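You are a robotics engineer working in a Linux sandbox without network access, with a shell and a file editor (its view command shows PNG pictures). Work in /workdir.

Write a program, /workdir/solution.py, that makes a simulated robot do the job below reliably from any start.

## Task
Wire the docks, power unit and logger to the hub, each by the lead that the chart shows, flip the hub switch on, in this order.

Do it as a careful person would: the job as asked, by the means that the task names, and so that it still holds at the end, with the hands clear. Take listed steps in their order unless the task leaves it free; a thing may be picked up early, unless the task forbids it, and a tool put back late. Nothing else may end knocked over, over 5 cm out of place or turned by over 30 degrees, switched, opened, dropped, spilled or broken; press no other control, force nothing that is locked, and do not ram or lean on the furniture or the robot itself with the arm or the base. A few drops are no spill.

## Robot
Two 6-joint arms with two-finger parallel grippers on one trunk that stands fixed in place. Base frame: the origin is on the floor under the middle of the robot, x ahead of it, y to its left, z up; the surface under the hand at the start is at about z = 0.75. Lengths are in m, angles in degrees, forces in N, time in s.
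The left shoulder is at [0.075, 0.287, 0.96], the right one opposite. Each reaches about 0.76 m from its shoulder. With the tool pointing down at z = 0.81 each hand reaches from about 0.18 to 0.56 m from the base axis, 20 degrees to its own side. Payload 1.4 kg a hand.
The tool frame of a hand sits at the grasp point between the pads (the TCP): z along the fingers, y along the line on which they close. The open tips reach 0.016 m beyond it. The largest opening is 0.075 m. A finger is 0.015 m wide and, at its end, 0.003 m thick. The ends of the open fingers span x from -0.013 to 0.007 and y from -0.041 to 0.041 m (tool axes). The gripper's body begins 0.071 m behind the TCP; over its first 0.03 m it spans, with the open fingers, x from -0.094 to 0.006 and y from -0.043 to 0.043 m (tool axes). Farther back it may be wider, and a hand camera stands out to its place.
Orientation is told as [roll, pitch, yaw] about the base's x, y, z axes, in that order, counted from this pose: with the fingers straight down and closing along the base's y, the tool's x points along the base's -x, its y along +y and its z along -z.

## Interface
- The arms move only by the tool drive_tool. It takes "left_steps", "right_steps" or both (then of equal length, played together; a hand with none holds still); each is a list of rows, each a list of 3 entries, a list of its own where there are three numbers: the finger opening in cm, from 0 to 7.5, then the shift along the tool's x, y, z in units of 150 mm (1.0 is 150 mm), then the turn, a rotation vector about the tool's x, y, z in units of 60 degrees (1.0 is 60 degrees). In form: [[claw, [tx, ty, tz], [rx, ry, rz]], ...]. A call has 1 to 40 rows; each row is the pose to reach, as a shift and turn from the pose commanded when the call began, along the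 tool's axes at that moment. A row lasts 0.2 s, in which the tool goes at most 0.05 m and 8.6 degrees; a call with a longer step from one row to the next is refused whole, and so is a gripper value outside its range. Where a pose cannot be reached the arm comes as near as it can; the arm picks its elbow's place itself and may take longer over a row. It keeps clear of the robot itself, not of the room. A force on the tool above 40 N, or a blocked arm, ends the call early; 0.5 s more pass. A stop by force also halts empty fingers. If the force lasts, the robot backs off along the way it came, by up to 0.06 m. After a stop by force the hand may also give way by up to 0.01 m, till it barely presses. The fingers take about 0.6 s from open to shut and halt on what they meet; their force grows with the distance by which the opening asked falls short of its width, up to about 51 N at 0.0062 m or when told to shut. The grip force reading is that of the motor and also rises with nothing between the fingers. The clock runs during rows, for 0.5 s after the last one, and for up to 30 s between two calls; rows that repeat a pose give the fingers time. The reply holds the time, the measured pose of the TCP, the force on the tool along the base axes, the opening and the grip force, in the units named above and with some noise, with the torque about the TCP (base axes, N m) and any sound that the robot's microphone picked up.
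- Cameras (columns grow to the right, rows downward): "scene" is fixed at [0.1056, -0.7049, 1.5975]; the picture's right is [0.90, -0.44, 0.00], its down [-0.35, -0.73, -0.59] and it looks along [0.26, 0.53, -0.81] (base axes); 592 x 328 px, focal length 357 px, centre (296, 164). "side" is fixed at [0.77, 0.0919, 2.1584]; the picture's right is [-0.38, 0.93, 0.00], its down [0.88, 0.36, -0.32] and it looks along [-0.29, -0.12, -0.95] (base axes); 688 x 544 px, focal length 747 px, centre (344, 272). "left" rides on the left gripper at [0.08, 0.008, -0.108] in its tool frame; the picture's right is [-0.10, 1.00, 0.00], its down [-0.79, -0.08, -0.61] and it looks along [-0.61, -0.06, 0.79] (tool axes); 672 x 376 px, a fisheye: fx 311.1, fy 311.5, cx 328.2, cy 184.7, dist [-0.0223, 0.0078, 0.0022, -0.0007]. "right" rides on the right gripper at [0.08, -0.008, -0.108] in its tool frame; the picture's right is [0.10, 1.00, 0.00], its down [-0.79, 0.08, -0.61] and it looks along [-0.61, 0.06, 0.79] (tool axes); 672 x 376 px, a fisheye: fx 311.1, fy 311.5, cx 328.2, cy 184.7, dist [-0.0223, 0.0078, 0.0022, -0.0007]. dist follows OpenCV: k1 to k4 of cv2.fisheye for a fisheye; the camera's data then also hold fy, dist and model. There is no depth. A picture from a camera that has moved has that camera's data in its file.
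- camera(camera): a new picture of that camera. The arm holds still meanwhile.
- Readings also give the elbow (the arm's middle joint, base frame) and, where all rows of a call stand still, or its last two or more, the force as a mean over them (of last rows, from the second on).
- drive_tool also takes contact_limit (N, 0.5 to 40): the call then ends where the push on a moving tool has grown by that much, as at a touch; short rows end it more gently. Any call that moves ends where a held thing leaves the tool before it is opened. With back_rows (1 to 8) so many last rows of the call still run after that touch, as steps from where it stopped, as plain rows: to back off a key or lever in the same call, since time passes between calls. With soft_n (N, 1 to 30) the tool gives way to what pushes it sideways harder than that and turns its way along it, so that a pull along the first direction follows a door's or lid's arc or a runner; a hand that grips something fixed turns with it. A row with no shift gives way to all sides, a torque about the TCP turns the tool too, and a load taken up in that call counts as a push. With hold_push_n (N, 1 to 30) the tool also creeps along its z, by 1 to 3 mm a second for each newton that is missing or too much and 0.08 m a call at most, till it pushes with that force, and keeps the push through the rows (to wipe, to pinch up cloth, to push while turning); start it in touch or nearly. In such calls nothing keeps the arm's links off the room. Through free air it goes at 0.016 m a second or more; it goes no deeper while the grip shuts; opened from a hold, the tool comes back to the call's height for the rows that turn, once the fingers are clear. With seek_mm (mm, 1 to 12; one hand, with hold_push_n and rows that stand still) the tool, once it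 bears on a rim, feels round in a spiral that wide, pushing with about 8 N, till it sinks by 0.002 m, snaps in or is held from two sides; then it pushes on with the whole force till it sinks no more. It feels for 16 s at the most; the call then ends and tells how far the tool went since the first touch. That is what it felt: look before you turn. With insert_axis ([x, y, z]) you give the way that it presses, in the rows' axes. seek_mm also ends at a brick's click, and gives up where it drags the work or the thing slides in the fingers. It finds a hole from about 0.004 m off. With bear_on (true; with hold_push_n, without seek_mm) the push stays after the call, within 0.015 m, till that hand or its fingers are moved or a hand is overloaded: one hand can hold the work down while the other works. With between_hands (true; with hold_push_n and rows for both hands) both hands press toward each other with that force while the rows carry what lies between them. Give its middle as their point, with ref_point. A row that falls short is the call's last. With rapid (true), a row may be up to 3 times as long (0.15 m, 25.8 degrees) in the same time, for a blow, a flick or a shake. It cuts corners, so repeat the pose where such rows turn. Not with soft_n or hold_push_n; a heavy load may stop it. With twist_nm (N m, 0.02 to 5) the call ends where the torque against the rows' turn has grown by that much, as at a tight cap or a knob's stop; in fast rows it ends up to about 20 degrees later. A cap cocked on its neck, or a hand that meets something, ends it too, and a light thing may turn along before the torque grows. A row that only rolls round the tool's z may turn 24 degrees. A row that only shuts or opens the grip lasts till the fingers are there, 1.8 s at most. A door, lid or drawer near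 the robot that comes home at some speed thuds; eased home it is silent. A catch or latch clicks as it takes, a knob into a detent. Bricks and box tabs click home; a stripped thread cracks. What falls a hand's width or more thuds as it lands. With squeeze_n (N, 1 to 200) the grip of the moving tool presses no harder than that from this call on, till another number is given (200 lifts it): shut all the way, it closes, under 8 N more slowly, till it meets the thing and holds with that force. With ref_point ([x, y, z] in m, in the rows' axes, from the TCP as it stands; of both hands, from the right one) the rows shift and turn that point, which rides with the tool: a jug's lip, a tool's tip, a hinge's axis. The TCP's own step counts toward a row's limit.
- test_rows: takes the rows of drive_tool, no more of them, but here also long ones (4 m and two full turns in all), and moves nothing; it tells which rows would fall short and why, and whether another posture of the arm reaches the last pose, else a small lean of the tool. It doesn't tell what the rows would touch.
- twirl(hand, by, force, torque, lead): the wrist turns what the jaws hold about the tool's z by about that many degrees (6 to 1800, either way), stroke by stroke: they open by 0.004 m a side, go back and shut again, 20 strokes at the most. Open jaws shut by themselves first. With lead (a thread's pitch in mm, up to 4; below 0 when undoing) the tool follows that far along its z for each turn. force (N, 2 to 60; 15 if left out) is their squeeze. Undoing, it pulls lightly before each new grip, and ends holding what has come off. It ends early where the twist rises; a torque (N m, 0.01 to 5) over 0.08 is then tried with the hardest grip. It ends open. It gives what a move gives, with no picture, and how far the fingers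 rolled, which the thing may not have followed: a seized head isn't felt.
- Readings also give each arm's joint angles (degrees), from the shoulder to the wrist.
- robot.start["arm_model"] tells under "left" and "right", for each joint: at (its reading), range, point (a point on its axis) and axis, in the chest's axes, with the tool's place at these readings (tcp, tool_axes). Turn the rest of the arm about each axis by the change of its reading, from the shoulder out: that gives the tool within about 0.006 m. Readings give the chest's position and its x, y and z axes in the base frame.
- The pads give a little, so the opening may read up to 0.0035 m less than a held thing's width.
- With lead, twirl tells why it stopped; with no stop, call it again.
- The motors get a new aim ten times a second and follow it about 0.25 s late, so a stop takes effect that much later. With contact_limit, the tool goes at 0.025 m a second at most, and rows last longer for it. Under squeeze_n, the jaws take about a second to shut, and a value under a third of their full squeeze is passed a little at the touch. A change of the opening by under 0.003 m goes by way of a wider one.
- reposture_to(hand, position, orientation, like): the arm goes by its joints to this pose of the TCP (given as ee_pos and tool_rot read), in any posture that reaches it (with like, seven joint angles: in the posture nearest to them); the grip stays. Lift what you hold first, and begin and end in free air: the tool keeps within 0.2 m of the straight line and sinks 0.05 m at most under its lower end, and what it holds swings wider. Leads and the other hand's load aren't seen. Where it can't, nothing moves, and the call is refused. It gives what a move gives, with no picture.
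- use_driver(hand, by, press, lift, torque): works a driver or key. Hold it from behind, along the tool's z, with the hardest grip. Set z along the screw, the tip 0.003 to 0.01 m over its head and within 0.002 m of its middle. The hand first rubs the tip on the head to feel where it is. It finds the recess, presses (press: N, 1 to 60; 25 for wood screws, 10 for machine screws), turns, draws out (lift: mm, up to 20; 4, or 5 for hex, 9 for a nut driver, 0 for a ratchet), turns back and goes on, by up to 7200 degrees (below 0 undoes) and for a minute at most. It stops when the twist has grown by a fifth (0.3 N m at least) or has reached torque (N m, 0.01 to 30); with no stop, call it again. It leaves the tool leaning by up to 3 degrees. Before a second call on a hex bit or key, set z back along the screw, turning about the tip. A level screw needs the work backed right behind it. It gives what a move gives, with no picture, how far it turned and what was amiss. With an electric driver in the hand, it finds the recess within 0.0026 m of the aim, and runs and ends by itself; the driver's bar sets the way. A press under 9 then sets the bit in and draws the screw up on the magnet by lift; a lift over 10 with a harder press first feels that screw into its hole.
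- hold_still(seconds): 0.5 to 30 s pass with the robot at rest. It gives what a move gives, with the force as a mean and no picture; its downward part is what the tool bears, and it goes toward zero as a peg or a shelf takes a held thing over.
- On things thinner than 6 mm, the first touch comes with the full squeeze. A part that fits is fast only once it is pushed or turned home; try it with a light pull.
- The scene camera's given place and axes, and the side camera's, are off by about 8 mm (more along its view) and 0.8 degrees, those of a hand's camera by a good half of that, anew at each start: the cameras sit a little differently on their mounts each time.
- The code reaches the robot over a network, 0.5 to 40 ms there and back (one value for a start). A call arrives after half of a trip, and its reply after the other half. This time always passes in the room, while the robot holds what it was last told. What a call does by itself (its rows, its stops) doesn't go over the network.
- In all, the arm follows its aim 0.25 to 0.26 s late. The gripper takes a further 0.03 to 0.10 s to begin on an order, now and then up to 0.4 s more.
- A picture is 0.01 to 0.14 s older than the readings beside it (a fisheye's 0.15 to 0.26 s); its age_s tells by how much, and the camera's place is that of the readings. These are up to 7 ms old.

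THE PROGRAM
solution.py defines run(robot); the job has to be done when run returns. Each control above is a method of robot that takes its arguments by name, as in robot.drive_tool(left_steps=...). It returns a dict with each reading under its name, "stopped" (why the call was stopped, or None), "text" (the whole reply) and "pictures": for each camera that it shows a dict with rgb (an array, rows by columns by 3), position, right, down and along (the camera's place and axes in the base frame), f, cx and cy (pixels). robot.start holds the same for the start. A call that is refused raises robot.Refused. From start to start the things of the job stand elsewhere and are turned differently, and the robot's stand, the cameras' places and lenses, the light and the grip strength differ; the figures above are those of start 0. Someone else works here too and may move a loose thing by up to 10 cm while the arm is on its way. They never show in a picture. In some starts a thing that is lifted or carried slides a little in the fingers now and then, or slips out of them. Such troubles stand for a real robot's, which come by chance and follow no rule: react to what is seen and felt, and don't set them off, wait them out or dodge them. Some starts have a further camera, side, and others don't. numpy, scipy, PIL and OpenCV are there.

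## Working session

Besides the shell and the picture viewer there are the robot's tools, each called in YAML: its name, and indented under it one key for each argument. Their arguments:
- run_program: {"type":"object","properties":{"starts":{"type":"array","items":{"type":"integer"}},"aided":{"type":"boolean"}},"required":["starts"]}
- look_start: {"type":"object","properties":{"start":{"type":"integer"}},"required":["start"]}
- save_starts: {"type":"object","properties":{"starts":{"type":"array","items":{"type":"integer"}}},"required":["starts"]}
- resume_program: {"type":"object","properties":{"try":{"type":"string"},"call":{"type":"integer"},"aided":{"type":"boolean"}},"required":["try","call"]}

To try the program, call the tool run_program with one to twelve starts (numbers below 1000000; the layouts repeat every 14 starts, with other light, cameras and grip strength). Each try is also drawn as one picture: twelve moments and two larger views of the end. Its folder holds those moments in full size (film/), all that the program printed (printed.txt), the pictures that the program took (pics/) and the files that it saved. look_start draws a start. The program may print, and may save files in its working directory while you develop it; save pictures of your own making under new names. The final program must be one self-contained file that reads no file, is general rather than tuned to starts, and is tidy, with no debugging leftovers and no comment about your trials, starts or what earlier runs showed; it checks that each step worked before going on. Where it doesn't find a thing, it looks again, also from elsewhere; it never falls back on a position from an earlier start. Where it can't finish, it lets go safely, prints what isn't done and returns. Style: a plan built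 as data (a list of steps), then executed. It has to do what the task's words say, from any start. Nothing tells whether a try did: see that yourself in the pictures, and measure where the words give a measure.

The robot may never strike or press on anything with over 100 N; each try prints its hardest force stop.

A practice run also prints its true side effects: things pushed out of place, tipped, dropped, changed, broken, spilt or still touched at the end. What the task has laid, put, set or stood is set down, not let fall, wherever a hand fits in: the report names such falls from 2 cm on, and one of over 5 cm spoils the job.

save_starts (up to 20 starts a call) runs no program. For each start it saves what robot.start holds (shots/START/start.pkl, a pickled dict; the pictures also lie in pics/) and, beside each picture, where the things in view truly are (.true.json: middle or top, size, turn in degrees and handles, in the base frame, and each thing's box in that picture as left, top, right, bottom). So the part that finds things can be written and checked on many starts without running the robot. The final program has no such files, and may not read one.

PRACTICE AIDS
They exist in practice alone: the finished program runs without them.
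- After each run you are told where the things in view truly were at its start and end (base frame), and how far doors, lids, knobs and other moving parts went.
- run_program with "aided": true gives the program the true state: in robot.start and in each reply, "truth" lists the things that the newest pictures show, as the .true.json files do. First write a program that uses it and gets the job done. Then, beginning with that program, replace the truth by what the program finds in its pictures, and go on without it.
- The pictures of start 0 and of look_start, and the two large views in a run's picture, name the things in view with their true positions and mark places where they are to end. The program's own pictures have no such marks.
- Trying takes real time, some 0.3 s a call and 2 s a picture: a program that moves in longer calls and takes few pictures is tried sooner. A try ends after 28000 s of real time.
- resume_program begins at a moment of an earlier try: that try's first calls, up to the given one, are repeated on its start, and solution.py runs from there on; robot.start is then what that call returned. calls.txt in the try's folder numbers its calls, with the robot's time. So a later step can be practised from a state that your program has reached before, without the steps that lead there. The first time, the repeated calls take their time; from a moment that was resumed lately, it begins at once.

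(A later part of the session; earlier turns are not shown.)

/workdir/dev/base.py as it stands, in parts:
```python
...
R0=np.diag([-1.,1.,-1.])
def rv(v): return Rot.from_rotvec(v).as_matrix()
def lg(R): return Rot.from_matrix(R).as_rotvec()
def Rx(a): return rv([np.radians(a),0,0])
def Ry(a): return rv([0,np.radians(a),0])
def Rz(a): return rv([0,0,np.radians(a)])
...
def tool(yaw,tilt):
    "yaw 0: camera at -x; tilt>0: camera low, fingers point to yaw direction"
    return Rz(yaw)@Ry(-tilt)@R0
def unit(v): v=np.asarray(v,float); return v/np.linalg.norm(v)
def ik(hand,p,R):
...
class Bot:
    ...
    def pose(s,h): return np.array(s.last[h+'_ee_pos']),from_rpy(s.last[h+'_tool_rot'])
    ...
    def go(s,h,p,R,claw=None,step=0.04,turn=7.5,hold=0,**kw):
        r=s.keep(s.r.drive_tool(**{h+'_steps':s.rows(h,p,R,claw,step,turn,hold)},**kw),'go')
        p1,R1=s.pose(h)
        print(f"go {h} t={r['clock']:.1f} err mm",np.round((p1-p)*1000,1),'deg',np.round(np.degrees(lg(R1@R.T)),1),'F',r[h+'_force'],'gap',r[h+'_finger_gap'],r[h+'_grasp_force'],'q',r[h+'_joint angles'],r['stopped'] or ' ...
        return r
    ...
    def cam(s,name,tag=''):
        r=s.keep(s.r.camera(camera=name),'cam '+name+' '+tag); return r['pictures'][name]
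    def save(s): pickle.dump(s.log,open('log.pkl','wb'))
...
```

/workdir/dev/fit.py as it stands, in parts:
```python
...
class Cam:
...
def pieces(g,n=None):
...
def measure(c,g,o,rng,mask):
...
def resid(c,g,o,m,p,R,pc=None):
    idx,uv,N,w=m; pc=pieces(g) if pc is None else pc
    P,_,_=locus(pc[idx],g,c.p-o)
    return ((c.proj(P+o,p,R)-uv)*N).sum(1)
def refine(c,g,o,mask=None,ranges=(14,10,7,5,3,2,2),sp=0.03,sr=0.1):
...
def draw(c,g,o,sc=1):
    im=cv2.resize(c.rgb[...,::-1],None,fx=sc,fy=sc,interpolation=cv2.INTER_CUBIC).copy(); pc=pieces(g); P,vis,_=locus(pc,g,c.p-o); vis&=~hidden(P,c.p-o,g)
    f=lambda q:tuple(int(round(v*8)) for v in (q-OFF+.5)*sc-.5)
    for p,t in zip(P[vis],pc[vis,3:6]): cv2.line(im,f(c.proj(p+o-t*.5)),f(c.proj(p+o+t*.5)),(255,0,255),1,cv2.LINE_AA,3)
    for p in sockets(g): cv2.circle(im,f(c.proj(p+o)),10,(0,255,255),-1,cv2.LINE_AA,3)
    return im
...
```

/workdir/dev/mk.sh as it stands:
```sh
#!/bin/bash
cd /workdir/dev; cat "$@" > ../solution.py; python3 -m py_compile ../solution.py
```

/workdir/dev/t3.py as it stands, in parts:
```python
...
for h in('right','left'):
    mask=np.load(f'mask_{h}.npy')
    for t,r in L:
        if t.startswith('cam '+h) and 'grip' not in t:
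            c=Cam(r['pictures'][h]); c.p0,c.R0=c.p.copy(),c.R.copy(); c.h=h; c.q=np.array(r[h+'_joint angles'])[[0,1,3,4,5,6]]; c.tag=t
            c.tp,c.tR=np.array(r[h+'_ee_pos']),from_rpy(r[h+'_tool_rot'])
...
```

```bash
cd /workdir/dev; cat >> fit.py <<'E'
def load(run):
    import glob
    L=pickle.load(open(glob.glob(f'/workdir/runs/{run:03d}_*/log.pkl')[0],'rb')); last={}; out=[]
    for t,r in L: last={**last,**r}; out.append((t,last))
    return out
E
sed -i 's/^L=pickle.load.*$/L=load(3)+load(2)[:12]/' t3.py; python3 -c "
import pickle
L=pickle.load(open('/workdir/runs/003_start0/log.pkl','rb'))
print([(t,r['text'],list(r)) for t,r in L if t.startswith('cam r')][0])"; time python3 t3.py
```

```text
('cam right cal', 'taken', ['stopped', 'text', 'taken', 'pictures'])
drop right 0.4261833103970488 (16, np.int64(13), np.float64(0.18580388451511026))
drop right 0.2694899141128705 (76, np.int64(37), np.float64(0.7205555341914395))
drop right 0.25676464636691093 (77, np.int64(42), np.float64(0.6178672502740389))
drop right 0.26693631667711915 (74, np.int64(39), np.float64(0.6722473785325287))
drop right 0.26715770287720964 (77, np.int64(33), np.float64(0.7945519862673319))
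drop right 0.3318322976305793 (29, np.int64(17), np.float64(0.4669214026133998))
drop right 0.33590189733111997 (85, np.int64(51), np.float64(0.42106181351882743))
drop right 0.3751251721133673 (48, np.int64(28), np.float64(0.5198945305373427))
drop right 0.3370961897714284 (69, np.int64(36), np.float64(0.5827981024710938))
drop right 0.37251678394755017 (28, np.int64(16), np.float64(0.6170962718259689))
drop right 0.4692788682677499 (42, np.int64(24), np.float64(0.4413649073761189))
drop right 0.4717089142444393 (46, np.int64(25), np.float64(0.6339166749585597))
drop right 0.47205369282297305 (37, np.int64(22), np.float64(0.6357131547173668))
drop right 0.47549131988021903 (45, np.int64(22), np.float64(0.7811387657297161))
drop right 0.2735936752875168 (78, np.int64(30), np.float64(1.0177940277755777))
drop right 0.39463888998833446 (27, np.int64(15), np.float64(0.5237406622621811))
drop right 0.2795885239418201 (87, np.int64(49), np.float64(0.4372751983492873))
drop right 0.3156423181634097 (59, np.int64(28), np.float64(0.778018453504533))
drop left 0.2553252040673179 (63, np.int64(32), np.float64(0.5920545310438607))
drop left 0.25549629363760884 (122, np.int64(71), np.float64(0.5605160588864133))
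drop left 0.2669089485102396 (67, np.int64(38), np.float64(0.579471846169127))
drop left 0.3202860515488926 (40, np.int64(19), np.float64(0.8159651912221197))
drop left 0.2455586865773364 (75, np.int64(32), np.float64(0.8071213348151689))
drop left 0.27627355362923106 (66, np.int64(35), np.float64(0.44133354439167805))
drop left 0.26816000364392856 (57, np.int64(24), np.float64(0.9149251366260915))
drop left 0.2501227907678652 (70, np.int64(37), np.float64(0.6463845158253746))
drop left 0.3896899761523668 (38, np.int64(17), np.float64(0.7562392598665154))
drop left 0.3178057513112851 (17, np.int64(14), np.float64(0.1577206212085753))
0.2329815147392356 {'hx1': 27.0, 'hx0': -34.0, 'hy': 129.7, 'hz': 28.1, 'dx1': 96.9, 'dx0': 59.2, 'dy': 36.9, 'dz': 25.9, 'px0': 0.2, 'px1': 108.8, 'py': 37.6, 'pz': 25.9, 'pc': 276.2, 'dp': 100.0, 'r': 1.0}
right cal [ 39.3  35.9  88.4  36.  123.   38.4] 121 90 [15.1  8.8  2.5] [ 1.2 -1.5 -0.8]
right cal [ 33.9  41.1  64.7  71.5 116.7  62. ] 107 80 [21.3  5.8  2.2] [ 0.9 -1.5 -0.7]
right cal [32.5 58.  46.7 63.1 99.2 -2.2] 63 52 [10.9 11.9 -0.1] [ 0.1 -0.6 -1.1]
right hyst [ 29.4  12.4 128.4   4.4 116.4  25. ] 80 53 [-1.7  5.7 -8.1] [ 1.1 -7.6 -0.8]
right cal [ 51.4  31.6  93.5  43.3 132.1  85.5] 97 75 [ 5.5  5.7 22.4] [ 2.4 -0.2  1. ]
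right cal [10.4 45.1 60.7 69.3 91.7 36. ] 89 78 [19.7  4.  -0.8] [-0.3 -1.6 -1.1]
right cal [-24.3  28.   97.6  47.   51.4 -90.5] 93 77 [8.4 1.5 2.9] [-1.4 -0.2 -0.3]
right cal [  6.5  42.7  51.9  83.5  96.4 -25.5] 77 65 [14.3  7.4  1.6] [-0.7 -0.8 -1.1]
right hyst [ 11.1  24.4  99.4  34.8  84.6 -52.4] 47 37 [ 0.4 -8.7 21. ] [-7.1 -0.  -5.2]
right cal [ 32.3  41.7  69.3  55.2 104.6  46.5] 131 104 [17.3  7.1  2.1] [ 0.7 -1.4 -1. ]
right cal [ -6.1  51.4  55.6  74.5  65.2 -68.8] 61 38 [20.3 -2.3 -3. ] [0.9 1.3 1.2]
right cal [ 46.3  51.2  55.   68.3 123.3  49.5] 138 98 [15.  10.6 -1.1] [ 1.3 -1.7 -0.7]
right cal [ 35.   14.2 119.1  15.4 111.7  52.9] 116 91 [15.7  7.1  9. ] [ 1.2 -1.4 -0.7]
right cal [ 12.6  37.9  63.6  70.5  74.2 -15.2] 107 88 [15.1  8.9  5.2] [-0.8 -0.3 -0.8]
right hub [23.4 54.2 37.5 87.7 89.9 23.5] 128 119 [16.3 11.3  0.3] [ 0.1 -1.6 -0.9]
right logger [-8.  60.2 50.4 69.3 89.9 -8. ] 87 69 [15.1  5.1  3.4] [-1. -1. -1.]
left cal [36.2 54.6 43.9 61.5 85.6 -3.4] 79 62 [23.8  3.2  2.5] [ 2.9  5.  -0.9]
left cal [ 51.   28.3  97.   35.9 125.8  73.6] 50 29 [ 0.7 -4.1 -8.4] [3.9 0.4 0.1]
left cal [ 37.   35.6  89.9  27.4 106.4  35.9] 100 80 [17.9  9.3  6.3] [ 2.8  5.8 -1.1]
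left hyst [ 37.4  34.5  90.9  26.3 107.3  36.5] 109 75 [19.7  6.2  0.3] [ 2.7  4.8 -1.5]
left hyst [ 37.1  34.6  90.2  26.7 107.3  36.7] 113 76 [19.6  6.5  0.2] [ 2.6  4.8 -1.4]
left hyst [ 37.3  35.9  90.2  27.  106.5  35.7] 54 29 [ 5.9  0.2 -4.9] [ 3.4  0.5 -0.5]
left cal [ 25.9  33.3  84.   37.   73.4 -59. ] 49 35 [ 19.2   5.  -16.5] [-1.1  2.3 -2. ]
left cal [ 32.4  39.   59.7  69.5  96.1 -21.8] 65 55 [29.3  0.2  9.7] [ 2.7  5.9 -0.6]
left cal [ 43.7  40.3  78.8  32.1 106.5  24.2] 112 72 [19.6  5.6  0.5] [ 3.3  4.5 -1.3]
left cal [ 32.3  30.9  94.8  26.6 103.4  23.7] 122 91 [20.   5.6  1.6] [ 2.4  4.9 -1.3]
left cal [ 45.   48.8  61.9  48.6 110.7  64.1] 109 81 [20.1  5.4 -1.3] [ 2.9  5.  -1.3]
left cal [ 39.   47.2  60.5  53.4 101.3  43.5] 131 99 [20.   4.9  1.8] [ 2.6  4.9 -1.4]
left cal [ 51.1  42.4  62.8  61.  114.8  38.8] 119 91 [21.7  5.3  4.4] [ 3.5  4.6 -0.9]
left hyst [ 51.1  42.3  62.8  61.1 114.8  37.9] 116 93 [21.8  5.7  4. ] [ 3.5  4.6 -1. ]
left hyst [ 50.9  40.7  64.3  60.  115.4  38.3] 123 99 [22.1  6.1  3.9] [ 3.5  4.5 -0.9]
left hyst [ 51.1  40.9  63.5  60.8 115.9  38.9] 121 97 [22.9  6.3  4.2] [ 3.5  4.5 -0.8]
left hyst [ 51.4  42.5  63.   61.  115.   38.2] 116 87 [21.9  5.8  4.1] [ 3.6  4.6 -1. ]
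left cal [ 44.   23.2 107.5  22.8 120.6  32.7] 115 87 [19.8  5.2  2.1] [ 3.3  4.7 -0.7]
left cal [37.4 36.7 79.7 30.7 79.2 -5.6] 94 67 [23.5  5.2  0.7] [ 2.8  4.6 -1.4]
left cal [ 29.4  62.2  38.   71.4  85.3 -58.5] 31 21 [16.2  1.5 -9.9] [ 1.1  4.6 -0.2]
real	0m28.828s
user	0m27.319s
sys	0m1.389s
```

```bash
cd /workdir/dev; cat > t4.py <<'E'
from fit import *
np.seterr(all='ignore')
g,cams=pickle.load(open('geo2.pkl','rb'))
ims=[]
for k,crop in((14,(100,0,672,200)),(25,(60,20,632,220)),(28,(60,0,632,200))):
    c,o,m=cams[k]; c.rgb=(255*(c.rgb/255.)**.6).astype(np.uint8); im=draw(c,g,o,3); x0,y0,x1,y1=np.array(crop)*3; ims.append(im[y0:y1,x0:x1])
cv2.imwrite('/workdir/view/a.png',np.vstack(ims))
E
python3 t4.py
```

```text
(no output)
```

View /workdir/view/a.png

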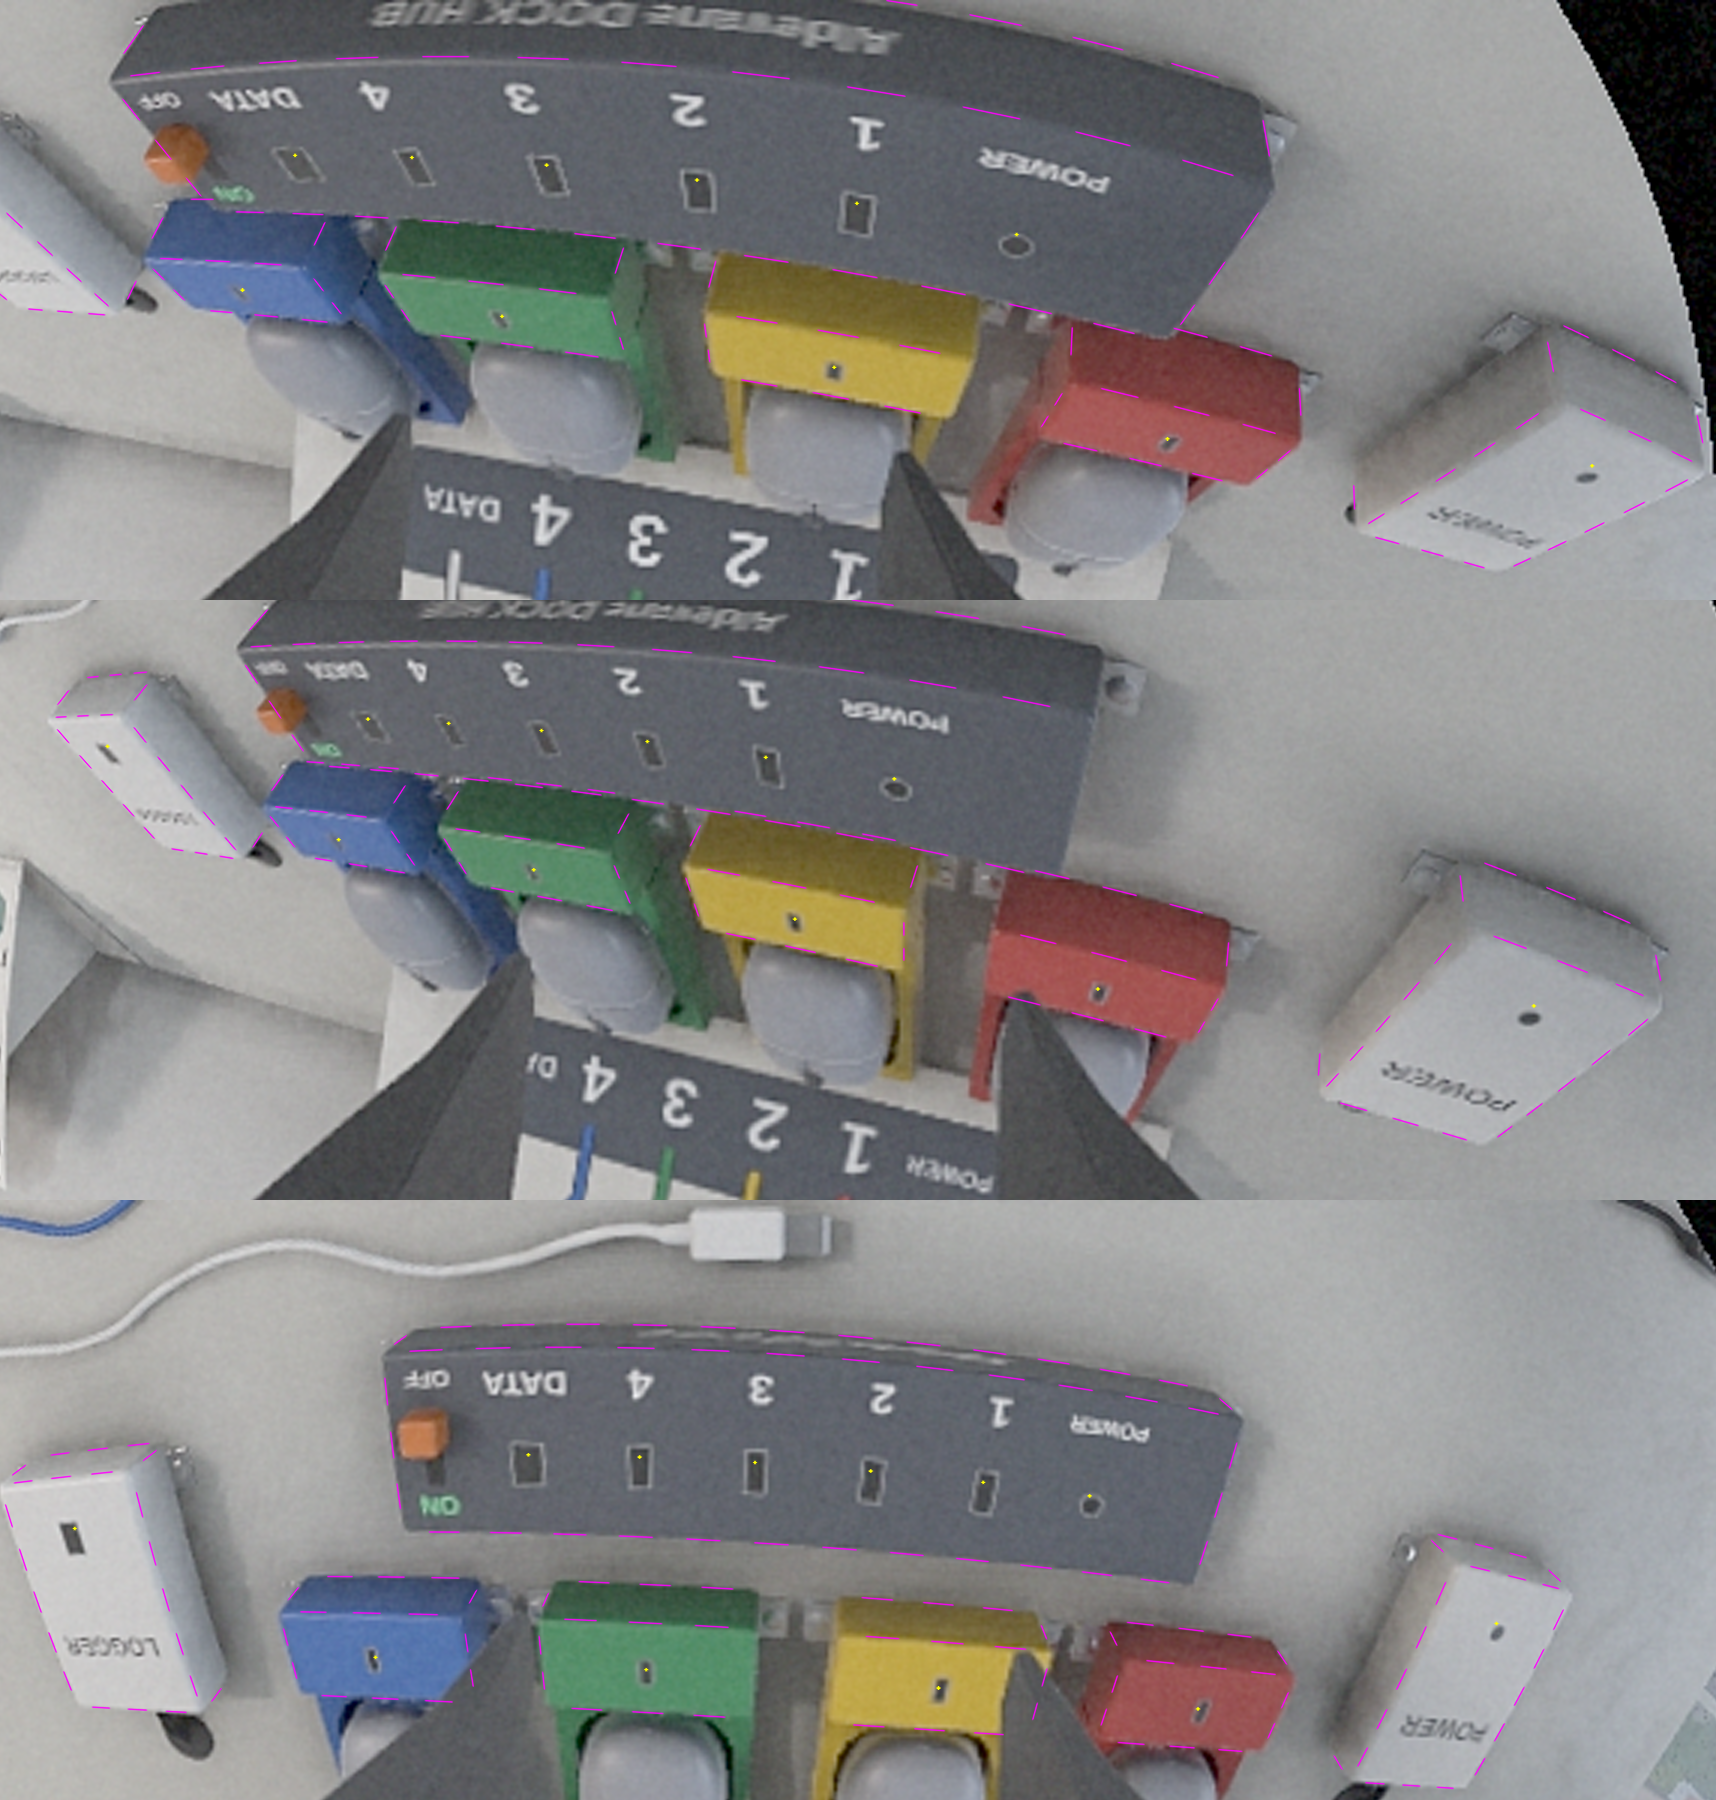

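```bash
cd /workdir/dev; cat >> fit.py <<'E'
def chain(h,q):
    "joint axes & points for read angles q"
    s=1 if h=='left' else -1
    R=Rz(-s*q[0]); A=[np.array([0,0,-s*1.])]; p=np.array([.06,.3*s,.96]); P=[p]
    p=p+R@[.02,0,0]; P.append(p); A.append(R[:,1]); R=R@Ry(q[1])
    p=p+R@[0,0,.264]; P.append(p); A.append(R[:,1]); R=R@Ry(q[2]-90)
    p=p+R@[.245,0,.06]; P.append(p); A.append(R[:,1]); R=R@Ry(q[3])
    p=p+R@[.074,0,0]; P.append(p); A.append(s*R[:,2]); R=R@Rz(s*(q[4]-90))
    P.append(p); A.append(-s*R[:,0]); R=R@Rx(-s*q[5])
    return np.array(P),np.array(A),p+R@[.1663,0,-.044],R@np.array([[0,0,1.],[0,1,0],[-1,0,0]])
def gravity(P,A,tp,tR):
    com=[(P[1]+P[2])/2,(P[2]+P[3])/2,P[4],P[4],tp-tR@[.04,0,.11]]; m=[1.5,1.,.47,.4,.75]
    return np.array([sum(m[j]*A[i]@np.cross(com[j]-P[i],[0,0,-9.81]) for j in range(max(i-1,0),5)) for i in range(6)])
def predict(c,x,mode):
    P,A,tp,tR=chain(c.h,c.q); tau=gravity(P,A,tp,tR)
    d=x[:6]+x[12:18]*tau*('f' in mode)+x[18:24]*np.tanh(tau/.02)*('b' in mode)+x[24:30]*(c.q-[20,40,75,50,90,0])/100*('s' in mode)
    p=c.p0+c.R0@x[6:9]; R=c.R0@rv(x[9:12])
    for i in range(5,-1,-1): r=rv(A[i]*d[i]); p=P[i]+r@(p-P[i]); R=r@R
    return p,R
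E
cat > t5.py <<'E'
from fit import *
from scipy.optimize import least_squares
np.seterr(all='ignore')
g,cams=pickle.load(open('geo2.pkl','rb')); side=cams[:14]
o=cams[-1][1]; good=[c for c,_,_ in cams[14:] if len(c.r)>60 and (abs(c.r)<.7).mean()>.66]
allc=[]
for t,r in load(3)+load(2):
  for h in('right','left'):
    if t.startswith('cam '+h):
        c=Cam(r['pictures'][h]); c.p0,c.R0=c.p.copy(),c.R.copy(); c.h=h; c.q=np.array(r[h+'_joint angles'])[[0,1,3,4,5,6]]; c.tag=t; allc.append(c)
masks={h:np.load(f'mask_{h}.npy') for h in('left','right')}
sig=np.r_[[.04]*6,[.004]*3,[.01]*3,[.01]*6,[.01]*6,[.02]*6]
def fitk(cs,mode):
    Ls=[np.linalg.cholesky(np.linalg.inv(np.linalg.inv(c.H+np.eye(6))+np.diag([.0003**2]*3+[.001**2]*3))).T for c in cs]
    def f(x):
        out=[x[:30]/sig,x[30:60]/sig,x[60:63]/.02,x[63:]/.005]
        for c,L in zip(cs,Ls):
            p,R=predict(c,x[:30] if c.h=='left' else x[30:60],mode); W=rv(x[63:66])
            out.append(L@np.r_[W.T@(p-o-x[60:63])+o-c.p,lg(W.T@R@c.R.T)])
        return np.concatenate(out)
    s=least_squares(f,np.zeros(66),loss='soft_l1',x_scale=.01,max_nfev=15); return s.x,s.cost
def report(cs,x,mode):
    E=[]
    for c in cs:
        p,R=predict(c,x[:30] if c.h=='left' else x[30:60],mode); W=rv(x[63:66]); p=W.T@(p-o-x[60:63])+o; R=W.T@R
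        a=np.array([0,-.04,.14]); E.append(np.r_[(p+R@a-c.p-c.R@a)*1e3,np.degrees(lg(R@c.R.T))])
    return np.array(E)
mode='f'; x,_=fitk(good,mode)
keys=['hx1','hx0','hy','hz','dx1','dx0','dy','dz','px0','px1','py','pz','pc','dp','r']
for it in range(3):
    good=[]
    for c in allc:
        p,R=predict(c,x[:30] if c.h=='left' else x[30:60],mode); W=rv(x[63:66]); c.p=W.T@(p-o-x[60:63])+o; c.R=W.T@R
        q=refine(c,g,o,masks[c.h],(5,4,3,2,2),sp=.004,sr=.02)
        if q and q[0]>40 and q[1]>.65*q[0]: good.append(c)
    Hs=np.zeros((len(keys),)*2); bs=np.zeros(len(keys)); tot=[]
    gs=[{**g,k:g[k]+1e-5} for k in keys]; pcs=[pieces(y) for y in gs]; pc=pieces(g)
    for c in good:
        m=c.m; r=resid(c,g,o,m,c.p,c.R,pc); tot+=list(r)
        Jg=np.array([(resid(c,y,o,m,c.p,c.R,p)-r)/1e-5 for y,p in zip(gs,pcs)]).T
        J=np.array([(resid(c,g,o,m,c.p+e,c.R,pc)-r)/1e-5 for e in np.eye(3)*1e-5]+[(resid(c,g,o,m,c.p,rv(e)@c.R,pc)-r)/1e-5 for e in np.eye(3)*1e-5]).T
        w=np.sqrt(m[3]/(1+(r/.8)**2)**2); J*=w[:,None];Jg*=w[:,None]; rw=r*w
        Pj=np.eye(len(r))-J@np.linalg.pinv(J); Hs+=Jg.T@Pj@Jg; bs+=Jg.T@Pj@rw
    d=-np.linalg.solve(Hs+np.diag([1e12 if k in('dp','hx0') else 1e4 for k in keys]),bs)
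    for k,y in zip(keys,d): g[k]+=y
    for c in good: refine(c,g,o,masks[c.h],(2,2),sp=.01,sr=.05)
    x,cost=fitk(good,mode); print(len(good),len(allc),cost,np.median(np.abs(tot)),{k:round(float(g[k])*1e3,1) for k in keys})
for mode in('','f','fb','fs'):
    x,cost=fitk(good,mode); E=report(good,x,mode); print(mode,round(cost,1),'rms',np.sqrt((E**2).mean(0)).round(2),'max',abs(E).max(0).round(1),'o',x[60:63]*1e3,np.degrees(x[63:]))
    if mode in('f','fb'):
      for k in(0,30): print('  off',np.degrees(x[k:k+6]).round(2),'cam',(x[k+6:k+9]*1e3).round(1),np.degrees(x[k+9:k+12]).round(2),'flex',np.degrees(x[k+12:k+18]).round(2),'back',np.degrees(x[k+18:k+24]).round(2))
pickle.dump((g,good,o),open('geo3.pkl','wb'))
E
time python3 t5.py
```

```text
68 76 940.3283937872772 0.28123249453231147 {'hx1': 27.3, 'hx0': -34.0, 'hy': 129.8, 'hz': 27.8, 'dx1': 96.9, 'dx0': 59.1, 'dy': 36.9, 'dz': 25.8, 'px0': 0.3, 'px1': 108.7, 'py': 37.8, 'pz': 25.8, 'pc': 276.2, 'dp': 100.0, 'r': 1.2}
70 76 746.1159948774582 0.2934533504522371 {'hx1': 27.3, 'hx0': -34.0, 'hy': 129.9, 'hz': 27.5, 'dx1': 96.9, 'dx0': 59.0, 'dy': 36.9, 'dz': 25.7, 'px0': 0.2, 'px1': 108.8, 'py': 37.9, 'pz': 25.6, 'pc': 276.3, 'dp': 100.0, 'r': 1.3}
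72 76 562.6511727611671 0.29193251804807907 {'hx1': 27.4, 'hx0': -34.0, 'hy': 129.9, 'hz': 27.1, 'dx1': 96.9, 'dx0': 59.0, 'dy': 36.9, 'dz': 25.5, 'px0': 0.2, 'px1': 108.8, 'py': 38.0, 'pz': 25.4, 'pc': 276.4, 'dp': 100.0, 'r': 1.2}
 343.2 rms [1.   1.44 1.68 0.19 0.36 0.19] max [3.4 6.2 5.3 1.1 1.2 0.7] o [-13.0666  18.1176  -7.4252] [ 0.1875 -0.0903  1.9832]
f 562.7 rms [2.   1.53 1.93 0.29 0.61 0.21] max [7.  7.  7.  1.5 2.7 0.7] o [-12.8122  10.0484  -1.2989] [ 0.1176 -0.3861  1.1101]
  off [-1.47  0.68  0.08  1.79 -0.63 -0.84] cam [-0.7  4.1  1.3] [ 1.24 -0.21  0.87] flex [ 0.    0.03  0.06  0.38  0.07 -0.01] back [-0.  0.  0. -0.  0.  0.]
  off [ 1.49 -0.65 -0.14 -2.05  1.25  0.65] cam [4.4 5.2 0.3] [0.19 0.13 0.85] flex [0.   0.07 0.1  0.   0.29 0.01] back [ 0. -0.  0.  0. -0. -0.]
fb 427.8 rms [1.38 1.41 1.74 0.28 0.34 0.18] max [4.8 6.4 5.9 1.4 1.1 0.7] o [-14.9943  15.3477  -1.1433] [ 0.1729 -0.2678  1.7655]
  off [-2.04  0.86  0.    1.87 -1.14 -0.66] cam [-0.8  0.9 -1.5] [ 0.23 -0.11  0.7 ] flex [ 0.   -0.02 -0.14  0.33 -0.05  0.01] back [-0.    0.81  0.    1.81 -0.    0.26]
  off [ 2.11 -0.41  0.07 -2.1   1.11  0.66] cam [5.  5.1 0.9] [0.23 0.07 0.78] flex [-0.    0.07  0.07  0.28  0.17  0.  ] back [-0.   -0.38  0.07 -0.02  0.09  0.18]
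fs 572.0 rms [1.9  1.56 1.9  0.29 0.67 0.21] max [8.5 5.4 6.7 1.2 2.6 0.8] o [-12.492    7.9604  -2.6914] [ 0.0622 -0.2638  0.803 ]
real	9m0.006s
user	8m17.880s
sys	0m1.427s
```

```bash
cd /workdir/dev; sed -i 's/^def rv(v): .*/def rv(v): return cv2.Rodrigues(np.asarray(v,float))[0]/' base.py; cat > t6.py <<'E'
from fit import *
np.seterr(all='ignore')
g,good,o=pickle.load(open('geo3.pkl','rb'))
for c in good:
    c.P,c.A,tp,tR=chain(c.h,c.q); c.tau=gravity(c.P,c.A,tp,tR)
def basis(c,mode):
    B=[np.eye(6)]
    if 'f' in mode: B.append(np.diag(c.tau)*.2)
    if 'b' in mode: B.append(np.diag(np.tanh(c.tau/.03))*.3)
    if 's' in mode: B.append(np.diag(np.sin(np.radians(c.q)))*.5); B.append(np.diag(np.cos(np.radians(c.q)))*.5)
    return np.hstack(B)
def model(c,x,mode):
    B=basis(c,mode); d=B@x[6:]; p=c.p0+c.R0@x[:3]*.1; R=c.R0@rv(x[3:6]*.3)
    for i in range(5,-1,-1): r=rv(c.A[i]*d[i]); p=c.P[i]+r@(p-c.P[i]); R=r@R
    Jq=np.vstack([np.cross(c.A,p-c.P).T,c.A.T]); J=np.hstack([np.r_[R*.1,np.zeros((3,3))],np.r_[np.zeros((3,3)),R*.3],Jq@B])
    return p,R,J
for mode in('','f','b','fb','s','fs','fbs'):
    n=6+basis(good[0],mode).shape[1]; x=np.zeros(2*n+6); W0=np.r_[[.03**-2]*(2*n),[.03**-2]*3,.002**-2,.002**-2,.02**-2]
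    for it in range(12):
        H=np.diag(W0); b=W0*x; E=[]; cost=0
        for c in good:
            k=0 if c.h=='left' else n; p,R,J=model(c,x[k:k+n],mode); W=rv(x[-3:]); pw=W@(c.p-o)+o+x[-6:-3]
            r=np.r_[p-pw,lg(R@(W@c.R).T)]; Jf=np.zeros((6,len(x))); Jf[:,k:k+n]=J; Jf[:3,-6:-3]=-np.eye(3); Jf[3:,-3:]=-np.eye(3); Jf[:3,-3:]=np.cross(np.eye(3),c.p-o).T*-1
            I=np.linalg.inv(np.linalg.inv(c.H*.5+np.eye(6))+np.diag([.0003**2]*3+[.001**2]*3)); e=r@I@r; w=1/(1+e/10); cost+=10*np.log(1+e/10)
            H+=w*Jf.T@I@Jf; b+=w*Jf.T@I@r; a=R@np.array([0,-.04,.14]); E.append(np.r_[(r[:3]+np.cross(r[3:],a))*1e3,np.degrees(r[3:])])
        x-=np.linalg.solve(H,b)
    E=np.array(E); print(mode,round(cost,1),'rms',np.sqrt((E**2).mean(0)).round(2),'med',np.median(abs(E),0).round(2),'max',abs(E).max(0).round(1),'o',(x[-6:-3]*1e3).round(1),np.degrees(x[-3:]).round(2))
    if mode in('f','fb'):
      for k in(0,n): print('  cam',(x[k:k+3]*1e2).round(1),np.degrees(x[k+3:k+6]*.3).round(2),*np.degrees(x[k+6:k+n]).reshape(-1,6).round(2))
print(np.array([c.tau for c in good]).min(0),np.array([c.tau for c in good]).max(0))
E
time python3 t6.py
```

```text
 527.7 rms [1.01 1.44 1.69 0.2  0.37 0.19] med [0.6  0.66 0.62 0.08 0.14 0.12] max [3.8 6.3 5.2 1.  1.2 0.7] o [-13.1  17.7  -7.1] [ 0.19 -0.06  1.95]
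f 499.6 rms [1.08 1.46 1.66 0.19 0.37 0.19] med [0.71 0.56 0.71 0.07 0.13 0.12] max [4.  6.9 5.5 1.1 1.4 0.7] o [-13.5  17.5  -6.7] [ 0.17 -0.06  1.95]
  cam [-0.7 -1.  -0.4] [0.55 0.02 0.28] [-2.19  1.54 -0.05  3.23 -0.9  -1.04] [ 0.    0.09 -0.5   1.64  2.61  0.16]
  cam [3.3 4.1 2. ] [0.3  0.6  0.23] [ 2.31  0.51 -0.11 -2.45  1.14  1.48] [0.   0.12 0.22 0.89 1.55 0.15]
b 518.4 rms [1.04 1.45 1.7  0.19 0.36 0.19] med [0.64 0.63 0.65 0.07 0.14 0.11] max [3.9 6.3 5.2 1.  1.3 0.7] o [-13.1  17.7  -7.8] [ 0.19 -0.05  1.96]
fb 493.4 rms [1.09 1.47 1.67 0.19 0.37 0.18] med [0.69 0.6  0.69 0.06 0.13 0.11] max [4.2 7.  5.5 1.1 1.4 0.7] o [-13.4  17.3  -7.1] [ 0.18 -0.05  1.93]
  cam [-0.9 -1.3 -0. ] [0.52 0.06 0.28] [-2.17  1.43 -0.04  2.97 -0.9  -1.06] [ 0.    0.08 -0.51  1.86  1.49  0.01] [ 0.    0.43 -0.01  0.89  0.27  0.59]
  cam [3.1 3.8 2.2] [0.28 0.64 0.18] [ 2.29  0.44 -0.11 -2.46  1.14  1.53] [0.   0.14 0.25 1.19 0.19 0.01] [ 0.    0.13 -0.03 -0.07  0.27  0.58]
s 483.2 rms [1.15 1.42 1.68 0.19 0.39 0.17] med [0.66 0.58 0.62 0.07 0.15 0.11] max [5.  6.4 5.5 1.  1.4 0.8] o [-14.6  16.2  -6. ] [0.16 0.   1.84]
fs 469.4 rms [1.15 1.51 1.61 0.19 0.38 0.17] med [0.68 0.51 0.59 0.06 0.14 0.11] max [5.2 7.4 5.9 1.1 1.4 0.7] o [-13.5  17.   -6. ] [0.12 0.   1.93]
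fbs 461.6 rms [1.14 1.51 1.62 0.19 0.38 0.17] med [0.64 0.54 0.59 0.05 0.14 0.1 ] max [5.1 7.3 5.8 1.1 1.4 0.8] o [-14.   16.7  -6.4] [ 0.13 -0.    1.92]
[ 0.      5.209   3.8365 -0.5411 -0.2507 -0.0083] [ 0.     13.1321  5.9543  1.0278  0.2349  0.0087]
real	0m4.844s
user	0m3.977s
sys	0m0.300s
```

```bash
cd /workdir/dev; cat > t7.py <<'E'
from fit import *
import fit
np.seterr(all='ignore')
g,good,o=pickle.load(open('geo3.pkl','rb'))
masks={h:np.load(f'mask_{h}.npy') for h in('left','right')}
for c in good:
    c.P,c.A,tp,tR=chain(c.h,c.q); c.tau=gravity(c.P,c.A,tp,tR); c.f0=c.f.copy()
def model(c,x):
    B=np.hstack([np.eye(6),np.diag(c.tau)*.2]); d=B@x[6:18]; p=c.p0+c.R0@x[:3]*.1; R=c.R0@rv(x[3:6]*.3)
    for i in range(5,-1,-1): r=rv(c.A[i]*d[i]); p=c.P[i]+r@(p-c.P[i]); R=r@R
    Jq=np.vstack([np.cross(c.A,p-c.P).T,c.A.T]); J=np.hstack([np.r_[R*.1,np.zeros((3,3))],np.r_[np.zeros((3,3)),R*.3],Jq@B])
    return p,R,J
keys=['hx1','hy','hz','dx1','dx0','dy','dz','px0','px1','py','pz','pc','r']
n=18; N=2*n+6+len(keys)+2; x=np.zeros(N); W0=np.r_[[.03**-2]*(2*n),[.03**-2]*3,.002**-2,.002**-2,.02**-2,[.003**-2]*len(keys),[.0001**-2]*2]
g0=dict(g); S=2*n
for it in range(26):
    H=np.diag(W0); b=W0*x; tot=[]; E=[]
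    g={**g0,**{k:g0[k]+v for k,v in zip(keys,x[S+6:])}}; gs=[{**g,k:g[k]+1e-5} for k in keys]; pcs=[pieces(y) for y in gs]; pc=pieces(g)
    rng=[6,5,4,3][min(max(it-4,0)//4,3)]
    for c in good:
        k=0 if c.h=='left' else n; p,R,J=model(c,x[k:k+n]); W=rv(x[S+3:S+6]); p=W.T@(p-o-x[S:S+3])+o; R=W.T@R
        if it>3: c.p,c.R=p,R; c.m=measure(c,g,o,rng,masks[c.h])
        m=c.m; r=resid(c,g,o,m,p,R,pc); tot+=list(r)
        Jp=np.array([(resid(c,g,o,m,p+e,R,pc)-r)/1e-5 for e in np.eye(3)*1e-5]+[(resid(c,g,o,m,p,rv(e)@R,pc)-r)/1e-5 for e in np.eye(3)*1e-5]).T
        Jf=np.zeros((6,N)); Jf[:,k:k+n]=J; Jf[:3,S:S+3]=-np.eye(3); Jf[3:,S+3:S+6]=-np.eye(3); Jf[:3,S+3:S+6]=-np.cross(np.eye(3),p-o).T
        Jf=Jp@Jf; Jf[:,S+6:S+6+len(keys)]=np.array([(resid(c,y,o,m,p,R,q)-r)/1e-5 for y,q in zip(gs,pcs)]).T
        w=m[3]/(1+(r/(rng*.3 if it>2 else 100))**2)**2
        H+=Jf.T@(Jf*w[:,None]); b+=Jf.T@(w*r); E.append(np.median(abs(r)))
    x-=np.linalg.solve(H,b)
    if it%5==0: print(it,np.median(np.abs(tot)).round(3),(x[S:S+3]*1e3).round(1),np.degrees(x[S+3:S+6]).round(2))
print({k:round(float(g[k])*1e3,1) for k in keys}); print(np.round(E,1))
for k in(0,n): print('  cam',(x[k:k+3]*1e2).round(1),np.degrees(x[k+3:k+6]*.3).round(2),*np.degrees(x[k+6:k+n]).reshape(-1,6).round(2))
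pickle.dump((g,good,o,x),open('geo4.pkl','wb'))
E
time python3 t7.py
```

```text
0 12.687 [-14.7  18.4  -9.1] [0.21 0.22 2.12]
5 0.56 [-14.3  17.3  -5.1] [0.22 0.1  2.01]
10 0.527 [-14.3  17.3  -4.4] [0.2  0.09 2.01]
15 0.508 [-14.2  17.2  -4.2] [0.18 0.07 2.01]
20 0.493 [-14.1  17.1  -4.2] [0.15 0.06 2.01]
25 0.493 [-14.1  17.2  -4.3] [0.15 0.07 2.02]
{'hx1': 27.4, 'hy': 129.2, 'hz': 27.0, 'dx1': 97.2, 'dx0': 58.7, 'dy': 36.9, 'dz': 25.4, 'px0': 0.1, 'px1': 109.0, 'py': 38.0, 'pz': 25.3, 'pc': 275.4, 'r': 1.8}
[0.4 0.3 0.4 0.5 0.5 0.6 0.5 0.5 0.4 0.4 0.3 0.4 0.4 0.4 0.9 0.3 0.3 0.3 0.4 0.6 0.3 0.3 0.4 0.4 0.5 0.5 0.2 0.5 0.4 0.4 0.5 0.4 0.5 0.5 0.4 0.6 0.5 0.5 0.7 0.4 0.6 0.6
 0.7 0.5 0.5 0.5 0.5 0.5 0.4 0.5 0.4 0.8 0.5 0.5 0.7 0.4 0.5 0.4 1.  0.5 2.1 1.3 1.9 0.7 0.3 1.4 0.7 0.9 0.9 0.3 0.5 0.3]
  cam [-1.3  0.4 -0.7] [0.58 0.01 0.42] [-2.18  1.36  0.17  3.24 -0.9  -0.79] [ 0.    0.15 -0.67  1.58  1.83  0.26]
  cam [3.9 5.7 1.7] [0.33 0.46 0.43] [ 2.32  0.33  0.11 -2.25  1.16  1.23] [ 0.    0.24 -0.15  1.35  1.71  0.11]
real	0m22.790s
user	0m21.179s
sys	0m1.696s
```

```bash
cd /workdir/dev; cat > t8.py <<'E'
from fit import *
np.seterr(all='ignore')
g,good,o,_=pickle.load(open('geo4.pkl','rb'))
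masks={h:np.load(f'mask_{h}.npy') for h in('left','right')}
pc=pieces(g)
for c in good:
    refine(c,g,o,masks[c.h],(4,3,2,2),sp=.004,sr=.02)
def basis(c,mode):
    B=[np.eye(6)]
    if 'f' in mode: B.append(np.diag(c.tau)*.2)
    if 'b' in mode: B.append(np.diag(np.tanh(c.tau/.03))*.3)
    if 's' in mode: B.append(np.diag(np.sin(np.radians(c.q)))*.5); B.append(np.diag(np.cos(np.radians(c.q)))*.5)
    return np.hstack(B)
def model(c,x,mode):
    B=basis(c,mode); n=B.shape[1]; d=B@x[6:6+n]; p=c.p0+c.R0@x[:3]*.1; R=c.R0@rv(x[3:6]*.3)
    for i in range(5,-1,-1): r=rv(c.A[i]*d[i]); p=c.P[i]+r@(p-c.P[i]); R=r@R
    Jq=np.vstack([np.cross(c.A,p-c.P).T,c.A.T]); J=np.hstack([np.r_[R*.1,np.zeros((3,3))],np.r_[np.zeros((3,3)),R*.3],Jq@B])
    X=[]
    if 't' in mode: X+=[np.r_[e*.3,0,0,0] for e in np.eye(3)]
    if 'r' in mode: X+=[np.r_[np.cross(e,p-c.P[0]),e]*.5 for e in np.eye(3)[:2]]
    if 'l' in mode: X+=[np.r_[unit(c.P[i+1]-c.P[i])*.2,0,0,0] for i in(1,2,3)]
    if 'a' in mode:
        for i in range(1,6):
            for e in np.linalg.svd(c.A[i][None])[2][:0]: pass
            e=unit(np.cross(c.A[i],c.A[i-1])) if i in(1,4,5) else unit(c.P[i]-c.P[i-1]); X.append(np.r_[np.cross(e,p-c.P[i]),e]*.5)
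    if X:
        X=np.array(X).T; v=X@x[6+n:6+n+X.shape[1]]; p=p+v[:3]; R=rv(v[3:])@R; J=np.hstack([J,X])
    return p,R,J
for mode in('','f','ft','ftr','fl','fa','fb','fs','ftrlabs'):
    n=model(good[0],np.zeros(99),mode)[2].shape[1]; x=np.zeros(2*n+6); W0=np.r_[[.03**-2]*(2*n),[.01**-2]*3,.002**-2,.002**-2,.005**-2]
    for it in range(10):
        H=np.diag(W0); b=W0*x; E=[]; cost=0
        for c in good:
            k=0 if c.h=='left' else n; p,R,J=model(c,x[k:k+n],mode); W=rv(x[-3:]); pw=W@(c.p-o)+o+x[-6:-3]
            r=np.r_[p-pw,lg(R@(W@c.R).T)]; Jf=np.zeros((6,len(x))); Jf[:,k:k+n]=J; Jf[:3,-6:-3]=-np.eye(3); Jf[3:,-3:]=-np.eye(3); Jf[:3,-3:]=np.cross(np.eye(3),c.p-o).T*-1
            I=np.linalg.inv(np.linalg.inv(c.H*.5+np.eye(6))+np.diag([.0002**2]*3+[.0007**2]*3)); e=r@I@r; w=1/(1+e/10); cost+=10*np.log(1+e/10)
            H+=w*Jf.T@I@Jf; b+=w*Jf.T@I@r; a=R@np.array([0,-.04,.14]); E.append(np.r_[(r[:3]+np.cross(r[3:],a))*1e3,np.degrees(r[3:])])
        x-=np.linalg.solve(H,b)
    E=np.array(E); print(mode,round(cost,1),round(x@(W0*x),1),'rms',np.sqrt((E**2).mean(0)).round(2),'med',np.median(abs(E),0).round(2),'o',(x[-6:-3]*1e3).round(1),np.degrees(x[-3:]).round(2))
    if mode in('ftr','ft'):
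      for k in(0,n): print('  cam',(x[k:k+3]*1e2).round(1),np.degrees(x[k+3:k+6]*.3).round(2),*np.degrees(x[k+6:k+18]).reshape(-1,6).round(2),x[k+18:k+21]*300,np.degrees(x[k+21:k+n]*.5))
    if mode=='ft':
      for c,e in zip(good,E):
        if abs(e[:3]).max()>1.8: print('   ',c.tag,c.q,e.round(1),len(c.r),c.tau.round(2))
E
time python3 t8.py
```

```text
 608.9 75.5 rms [0.8  1.08 1.19 0.18 0.26 0.19] med [0.53 0.54 0.49 0.08 0.12 0.12] o [-13.2  16.9  -6.2] [0.22 0.06 1.85]
f 561.5 70.5 rms [0.8  1.03 1.15 0.18 0.23 0.18] med [0.46 0.5  0.35 0.06 0.09 0.13] o [-13.9  16.2  -5.2] [0.18 0.07 1.81]
ft 544.4 29.3 rms [0.78 1.13 1.15 0.17 0.22 0.18] med [0.41 0.43 0.39 0.07 0.09 0.14] o [-12.1   1.8  -4.2] [0.17 0.09 0.08]
  cam [-1.9 -0.2 -0.1] [0.57 0.19 0.25] [-0.07  1.74  0.21  3.13 -0.93 -0.95] [ 0.    0.08 -0.8   1.79  2.45  0.23] [15.2484  0.6324  1.9644] []
  cam [3.6 4.3 2.5] [0.33 0.61 0.15] [ 0.47  0.5  -0.21 -2.36  1.13  1.58] [0.   0.14 0.22 1.1  1.83 0.21] [-5.4444 -2.116   1.4744] []
    cam right cal [ -3.4  22.8 105.2  31.3  75.6 -77.5] [ 0.4 -1.7  1.9 -0.1  0.7 -0.1] 96 [0.   8.72 5.34 0.55 0.07 0.01]
    cam right cal [-24.3  28.   97.6  47.   51.4 -90.5] [-0.9 -1.4  2.6 -0.2  0.2 -0.2] 95 [0.   9.16 5.07 0.2  0.23 0.  ]
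    cam right cal [ -6.1  51.4  55.6  74.5  65.2 -68.8] [-0.4 -0.9  2.5 -0.2  0.3 -0.2] 73 [ 0.   12.01  5.19 -0.05  0.15 -0.01]
    cam right grip [ 31.2   8.8 124.3  19.4  52.8 -49.1] [-1.3  2.5  1.9  0.2  0.4  0.7] 54 [ 0.    6.59  5.26  0.68  0.21 -0.  ]
    cam right hub [23.4 54.2 37.5 87.7 89.9 23.5] [-0.  -2.9 -1.8 -0.1  0.6 -0. ] 127 [ 0.   12.2   5.12 -0.01  0.01 -0.  ]
    cam right logger [-8.  60.2 50.4 69.3 89.9 -8. ] [ 1.2 -0.1 -5.3  0.2  0.1  0.1] 85 [ 0.   12.76  5.18 -0.03 -0.   -0.  ]
    cam right A [16.9 45.8 91.4 61.7 84.7 15.8] [ 0.3  2.1  1.   0.1  0.3 -0.1] 42 [ 0.   10.09  3.84 -0.54  0.04  0.  ]
    cam right A tip [ 24.1  32.2 109.8  48.7 112.9 116. ] [ 3.  -2.2 -2.2 -0.3  0.1 -0. ] 43 [ 0.    8.49  3.84 -0.28 -0.13 -0.  ]
    cam right red tip [ 40.8  15.2 137.1  10.9  71.5 -46.8] [-1.   3.4 -3.3  1.1  0.  -0.1] 44 [0.   6.2  3.91 0.44 0.11 0.  ]
    cam left gripper [ 20.    5.1 104.1  59.5  61.8 -67.2] [-2.3  4.6 -0.4  0.4 -1.  -0.5] 86 [0.   6.29 5.52 0.29 0.17 0.  ]
    cam left gripper [ 19.9   5.1 104.1  59.5  61.8 -67.2] [-0.   1.  -2.2 -0.1 -0.5 -0.3] 96 [0.   6.29 5.52 0.29 0.17 0.  ]
ftr 541.5 25.9 rms [0.8  1.13 1.16 0.17 0.21 0.18] med [0.4  0.49 0.38 0.07 0.09 0.14] o [-11.9   1.5  -3.4] [-0.   -0.01  0.08]
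  cam [-1.8 -0.3 -0.2] [0.53 0.16 0.27] [-0.08  1.31  0.35  3.2  -0.94 -0.91] [ 0.    0.12 -0.86  1.76  1.88  0.19] [15.5231  0.5984  0.765 ] [-0.0084  0.1065]
  cam [3.5 4.3 2.6] [0.35 0.65 0.11] [ 0.46  0.63 -0.25 -2.37  1.1   1.64] [0.   0.12 0.24 1.09 2.06 0.21] [-5.9062 -1.8127  1.9642] [-0.1835 -0.2216]
fl 560.7 64.5 rms [0.79 1.   1.11 0.18 0.23 0.18] med [0.46 0.5  0.36 0.06 0.09 0.13] o [-13.8  15.1  -7.4] [0.16 0.08 1.69]
fa 532.5 63.9 rms [0.8  1.03 1.11 0.19 0.21 0.18] med [0.43 0.52 0.39 0.06 0.09 0.11] o [-13.3  15.2  -6.1] [0.12 0.08 1.69]
fb 551.7 68.4 rms [0.81 1.05 1.16 0.18 0.24 0.18] med [0.5  0.54 0.37 0.07 0.08 0.13] o [-13.8  16.1  -5.7] [0.18 0.08 1.8 ]
fs 535.6 62.2 rms [0.89 1.05 1.15 0.18 0.24 0.17] med [0.46 0.49 0.29 0.07 0.09 0.12] o [-14.   14.7  -4.3] [0.14 0.11 1.67]
ftrlabs 468.5 24.3 rms [0.77 1.09 1.08 0.17 0.19 0.17] med [0.47 0.52 0.27 0.05 0.1  0.09] o [-10.4   0.7  -4.8] [-0.01 -0.01  0.04]
real	0m7.906s
user	0m7.827s
sys	0m0.276s
```

```bash
cd /workdir; cat > dev/e3.py <<'E'
def run(robot):
    b=Bot(robot)
    P=np.array([0.38,0.0,0.90])
    u,w,n=np.eye(3)
    def RB(phi):
        f=np.radians(phi); z=u*np.cos(f)+w*np.sin(f); x=u*np.sin(f)-w*np.cos(f); return np.array([x,np.cross(z,x),z]).T
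    R=RB(45); print(ik('right',P,R),ik('left',P,tool(0,0)))
    b.go('right',[0.35,-0.2,0.98],tool(30,40),claw=2.5)
    b.go('right',P-0.12*R[:,2],R)
    b.go('left',P+[0.02,0,0.012],tool(0,0),claw=1.3)
    p0,R0_=b.pose('right')
    for dz in(0,-0.02,0.02,0.04):
      for dy in (0,0.02):
        tg=P+0.04*R[:,2]+[0,dy,dz]+[dy,0,0]*0
        rows=b.rows('right',tg,R,step=0.0045)[-36:]
        r=robot.test_rows(right_steps=rows); print(dz,dy,len(rows),r['text'][:400])
    for k in range(12):
        r=b.go('right',P+(-0.06+0.006*k)*R[:,2],R,contact_limit=8)
        t=[l for l in r['text'].split('\n') if 'meet' in l or 'stop' in l]; print(k,t)
        if t: break
    b.cam('left'); b.cam('right'); b.cam('side'); b.cam('scene')
    b.save()
E
dev/mk.sh base.py e3.py
```

```text
(no output)
```

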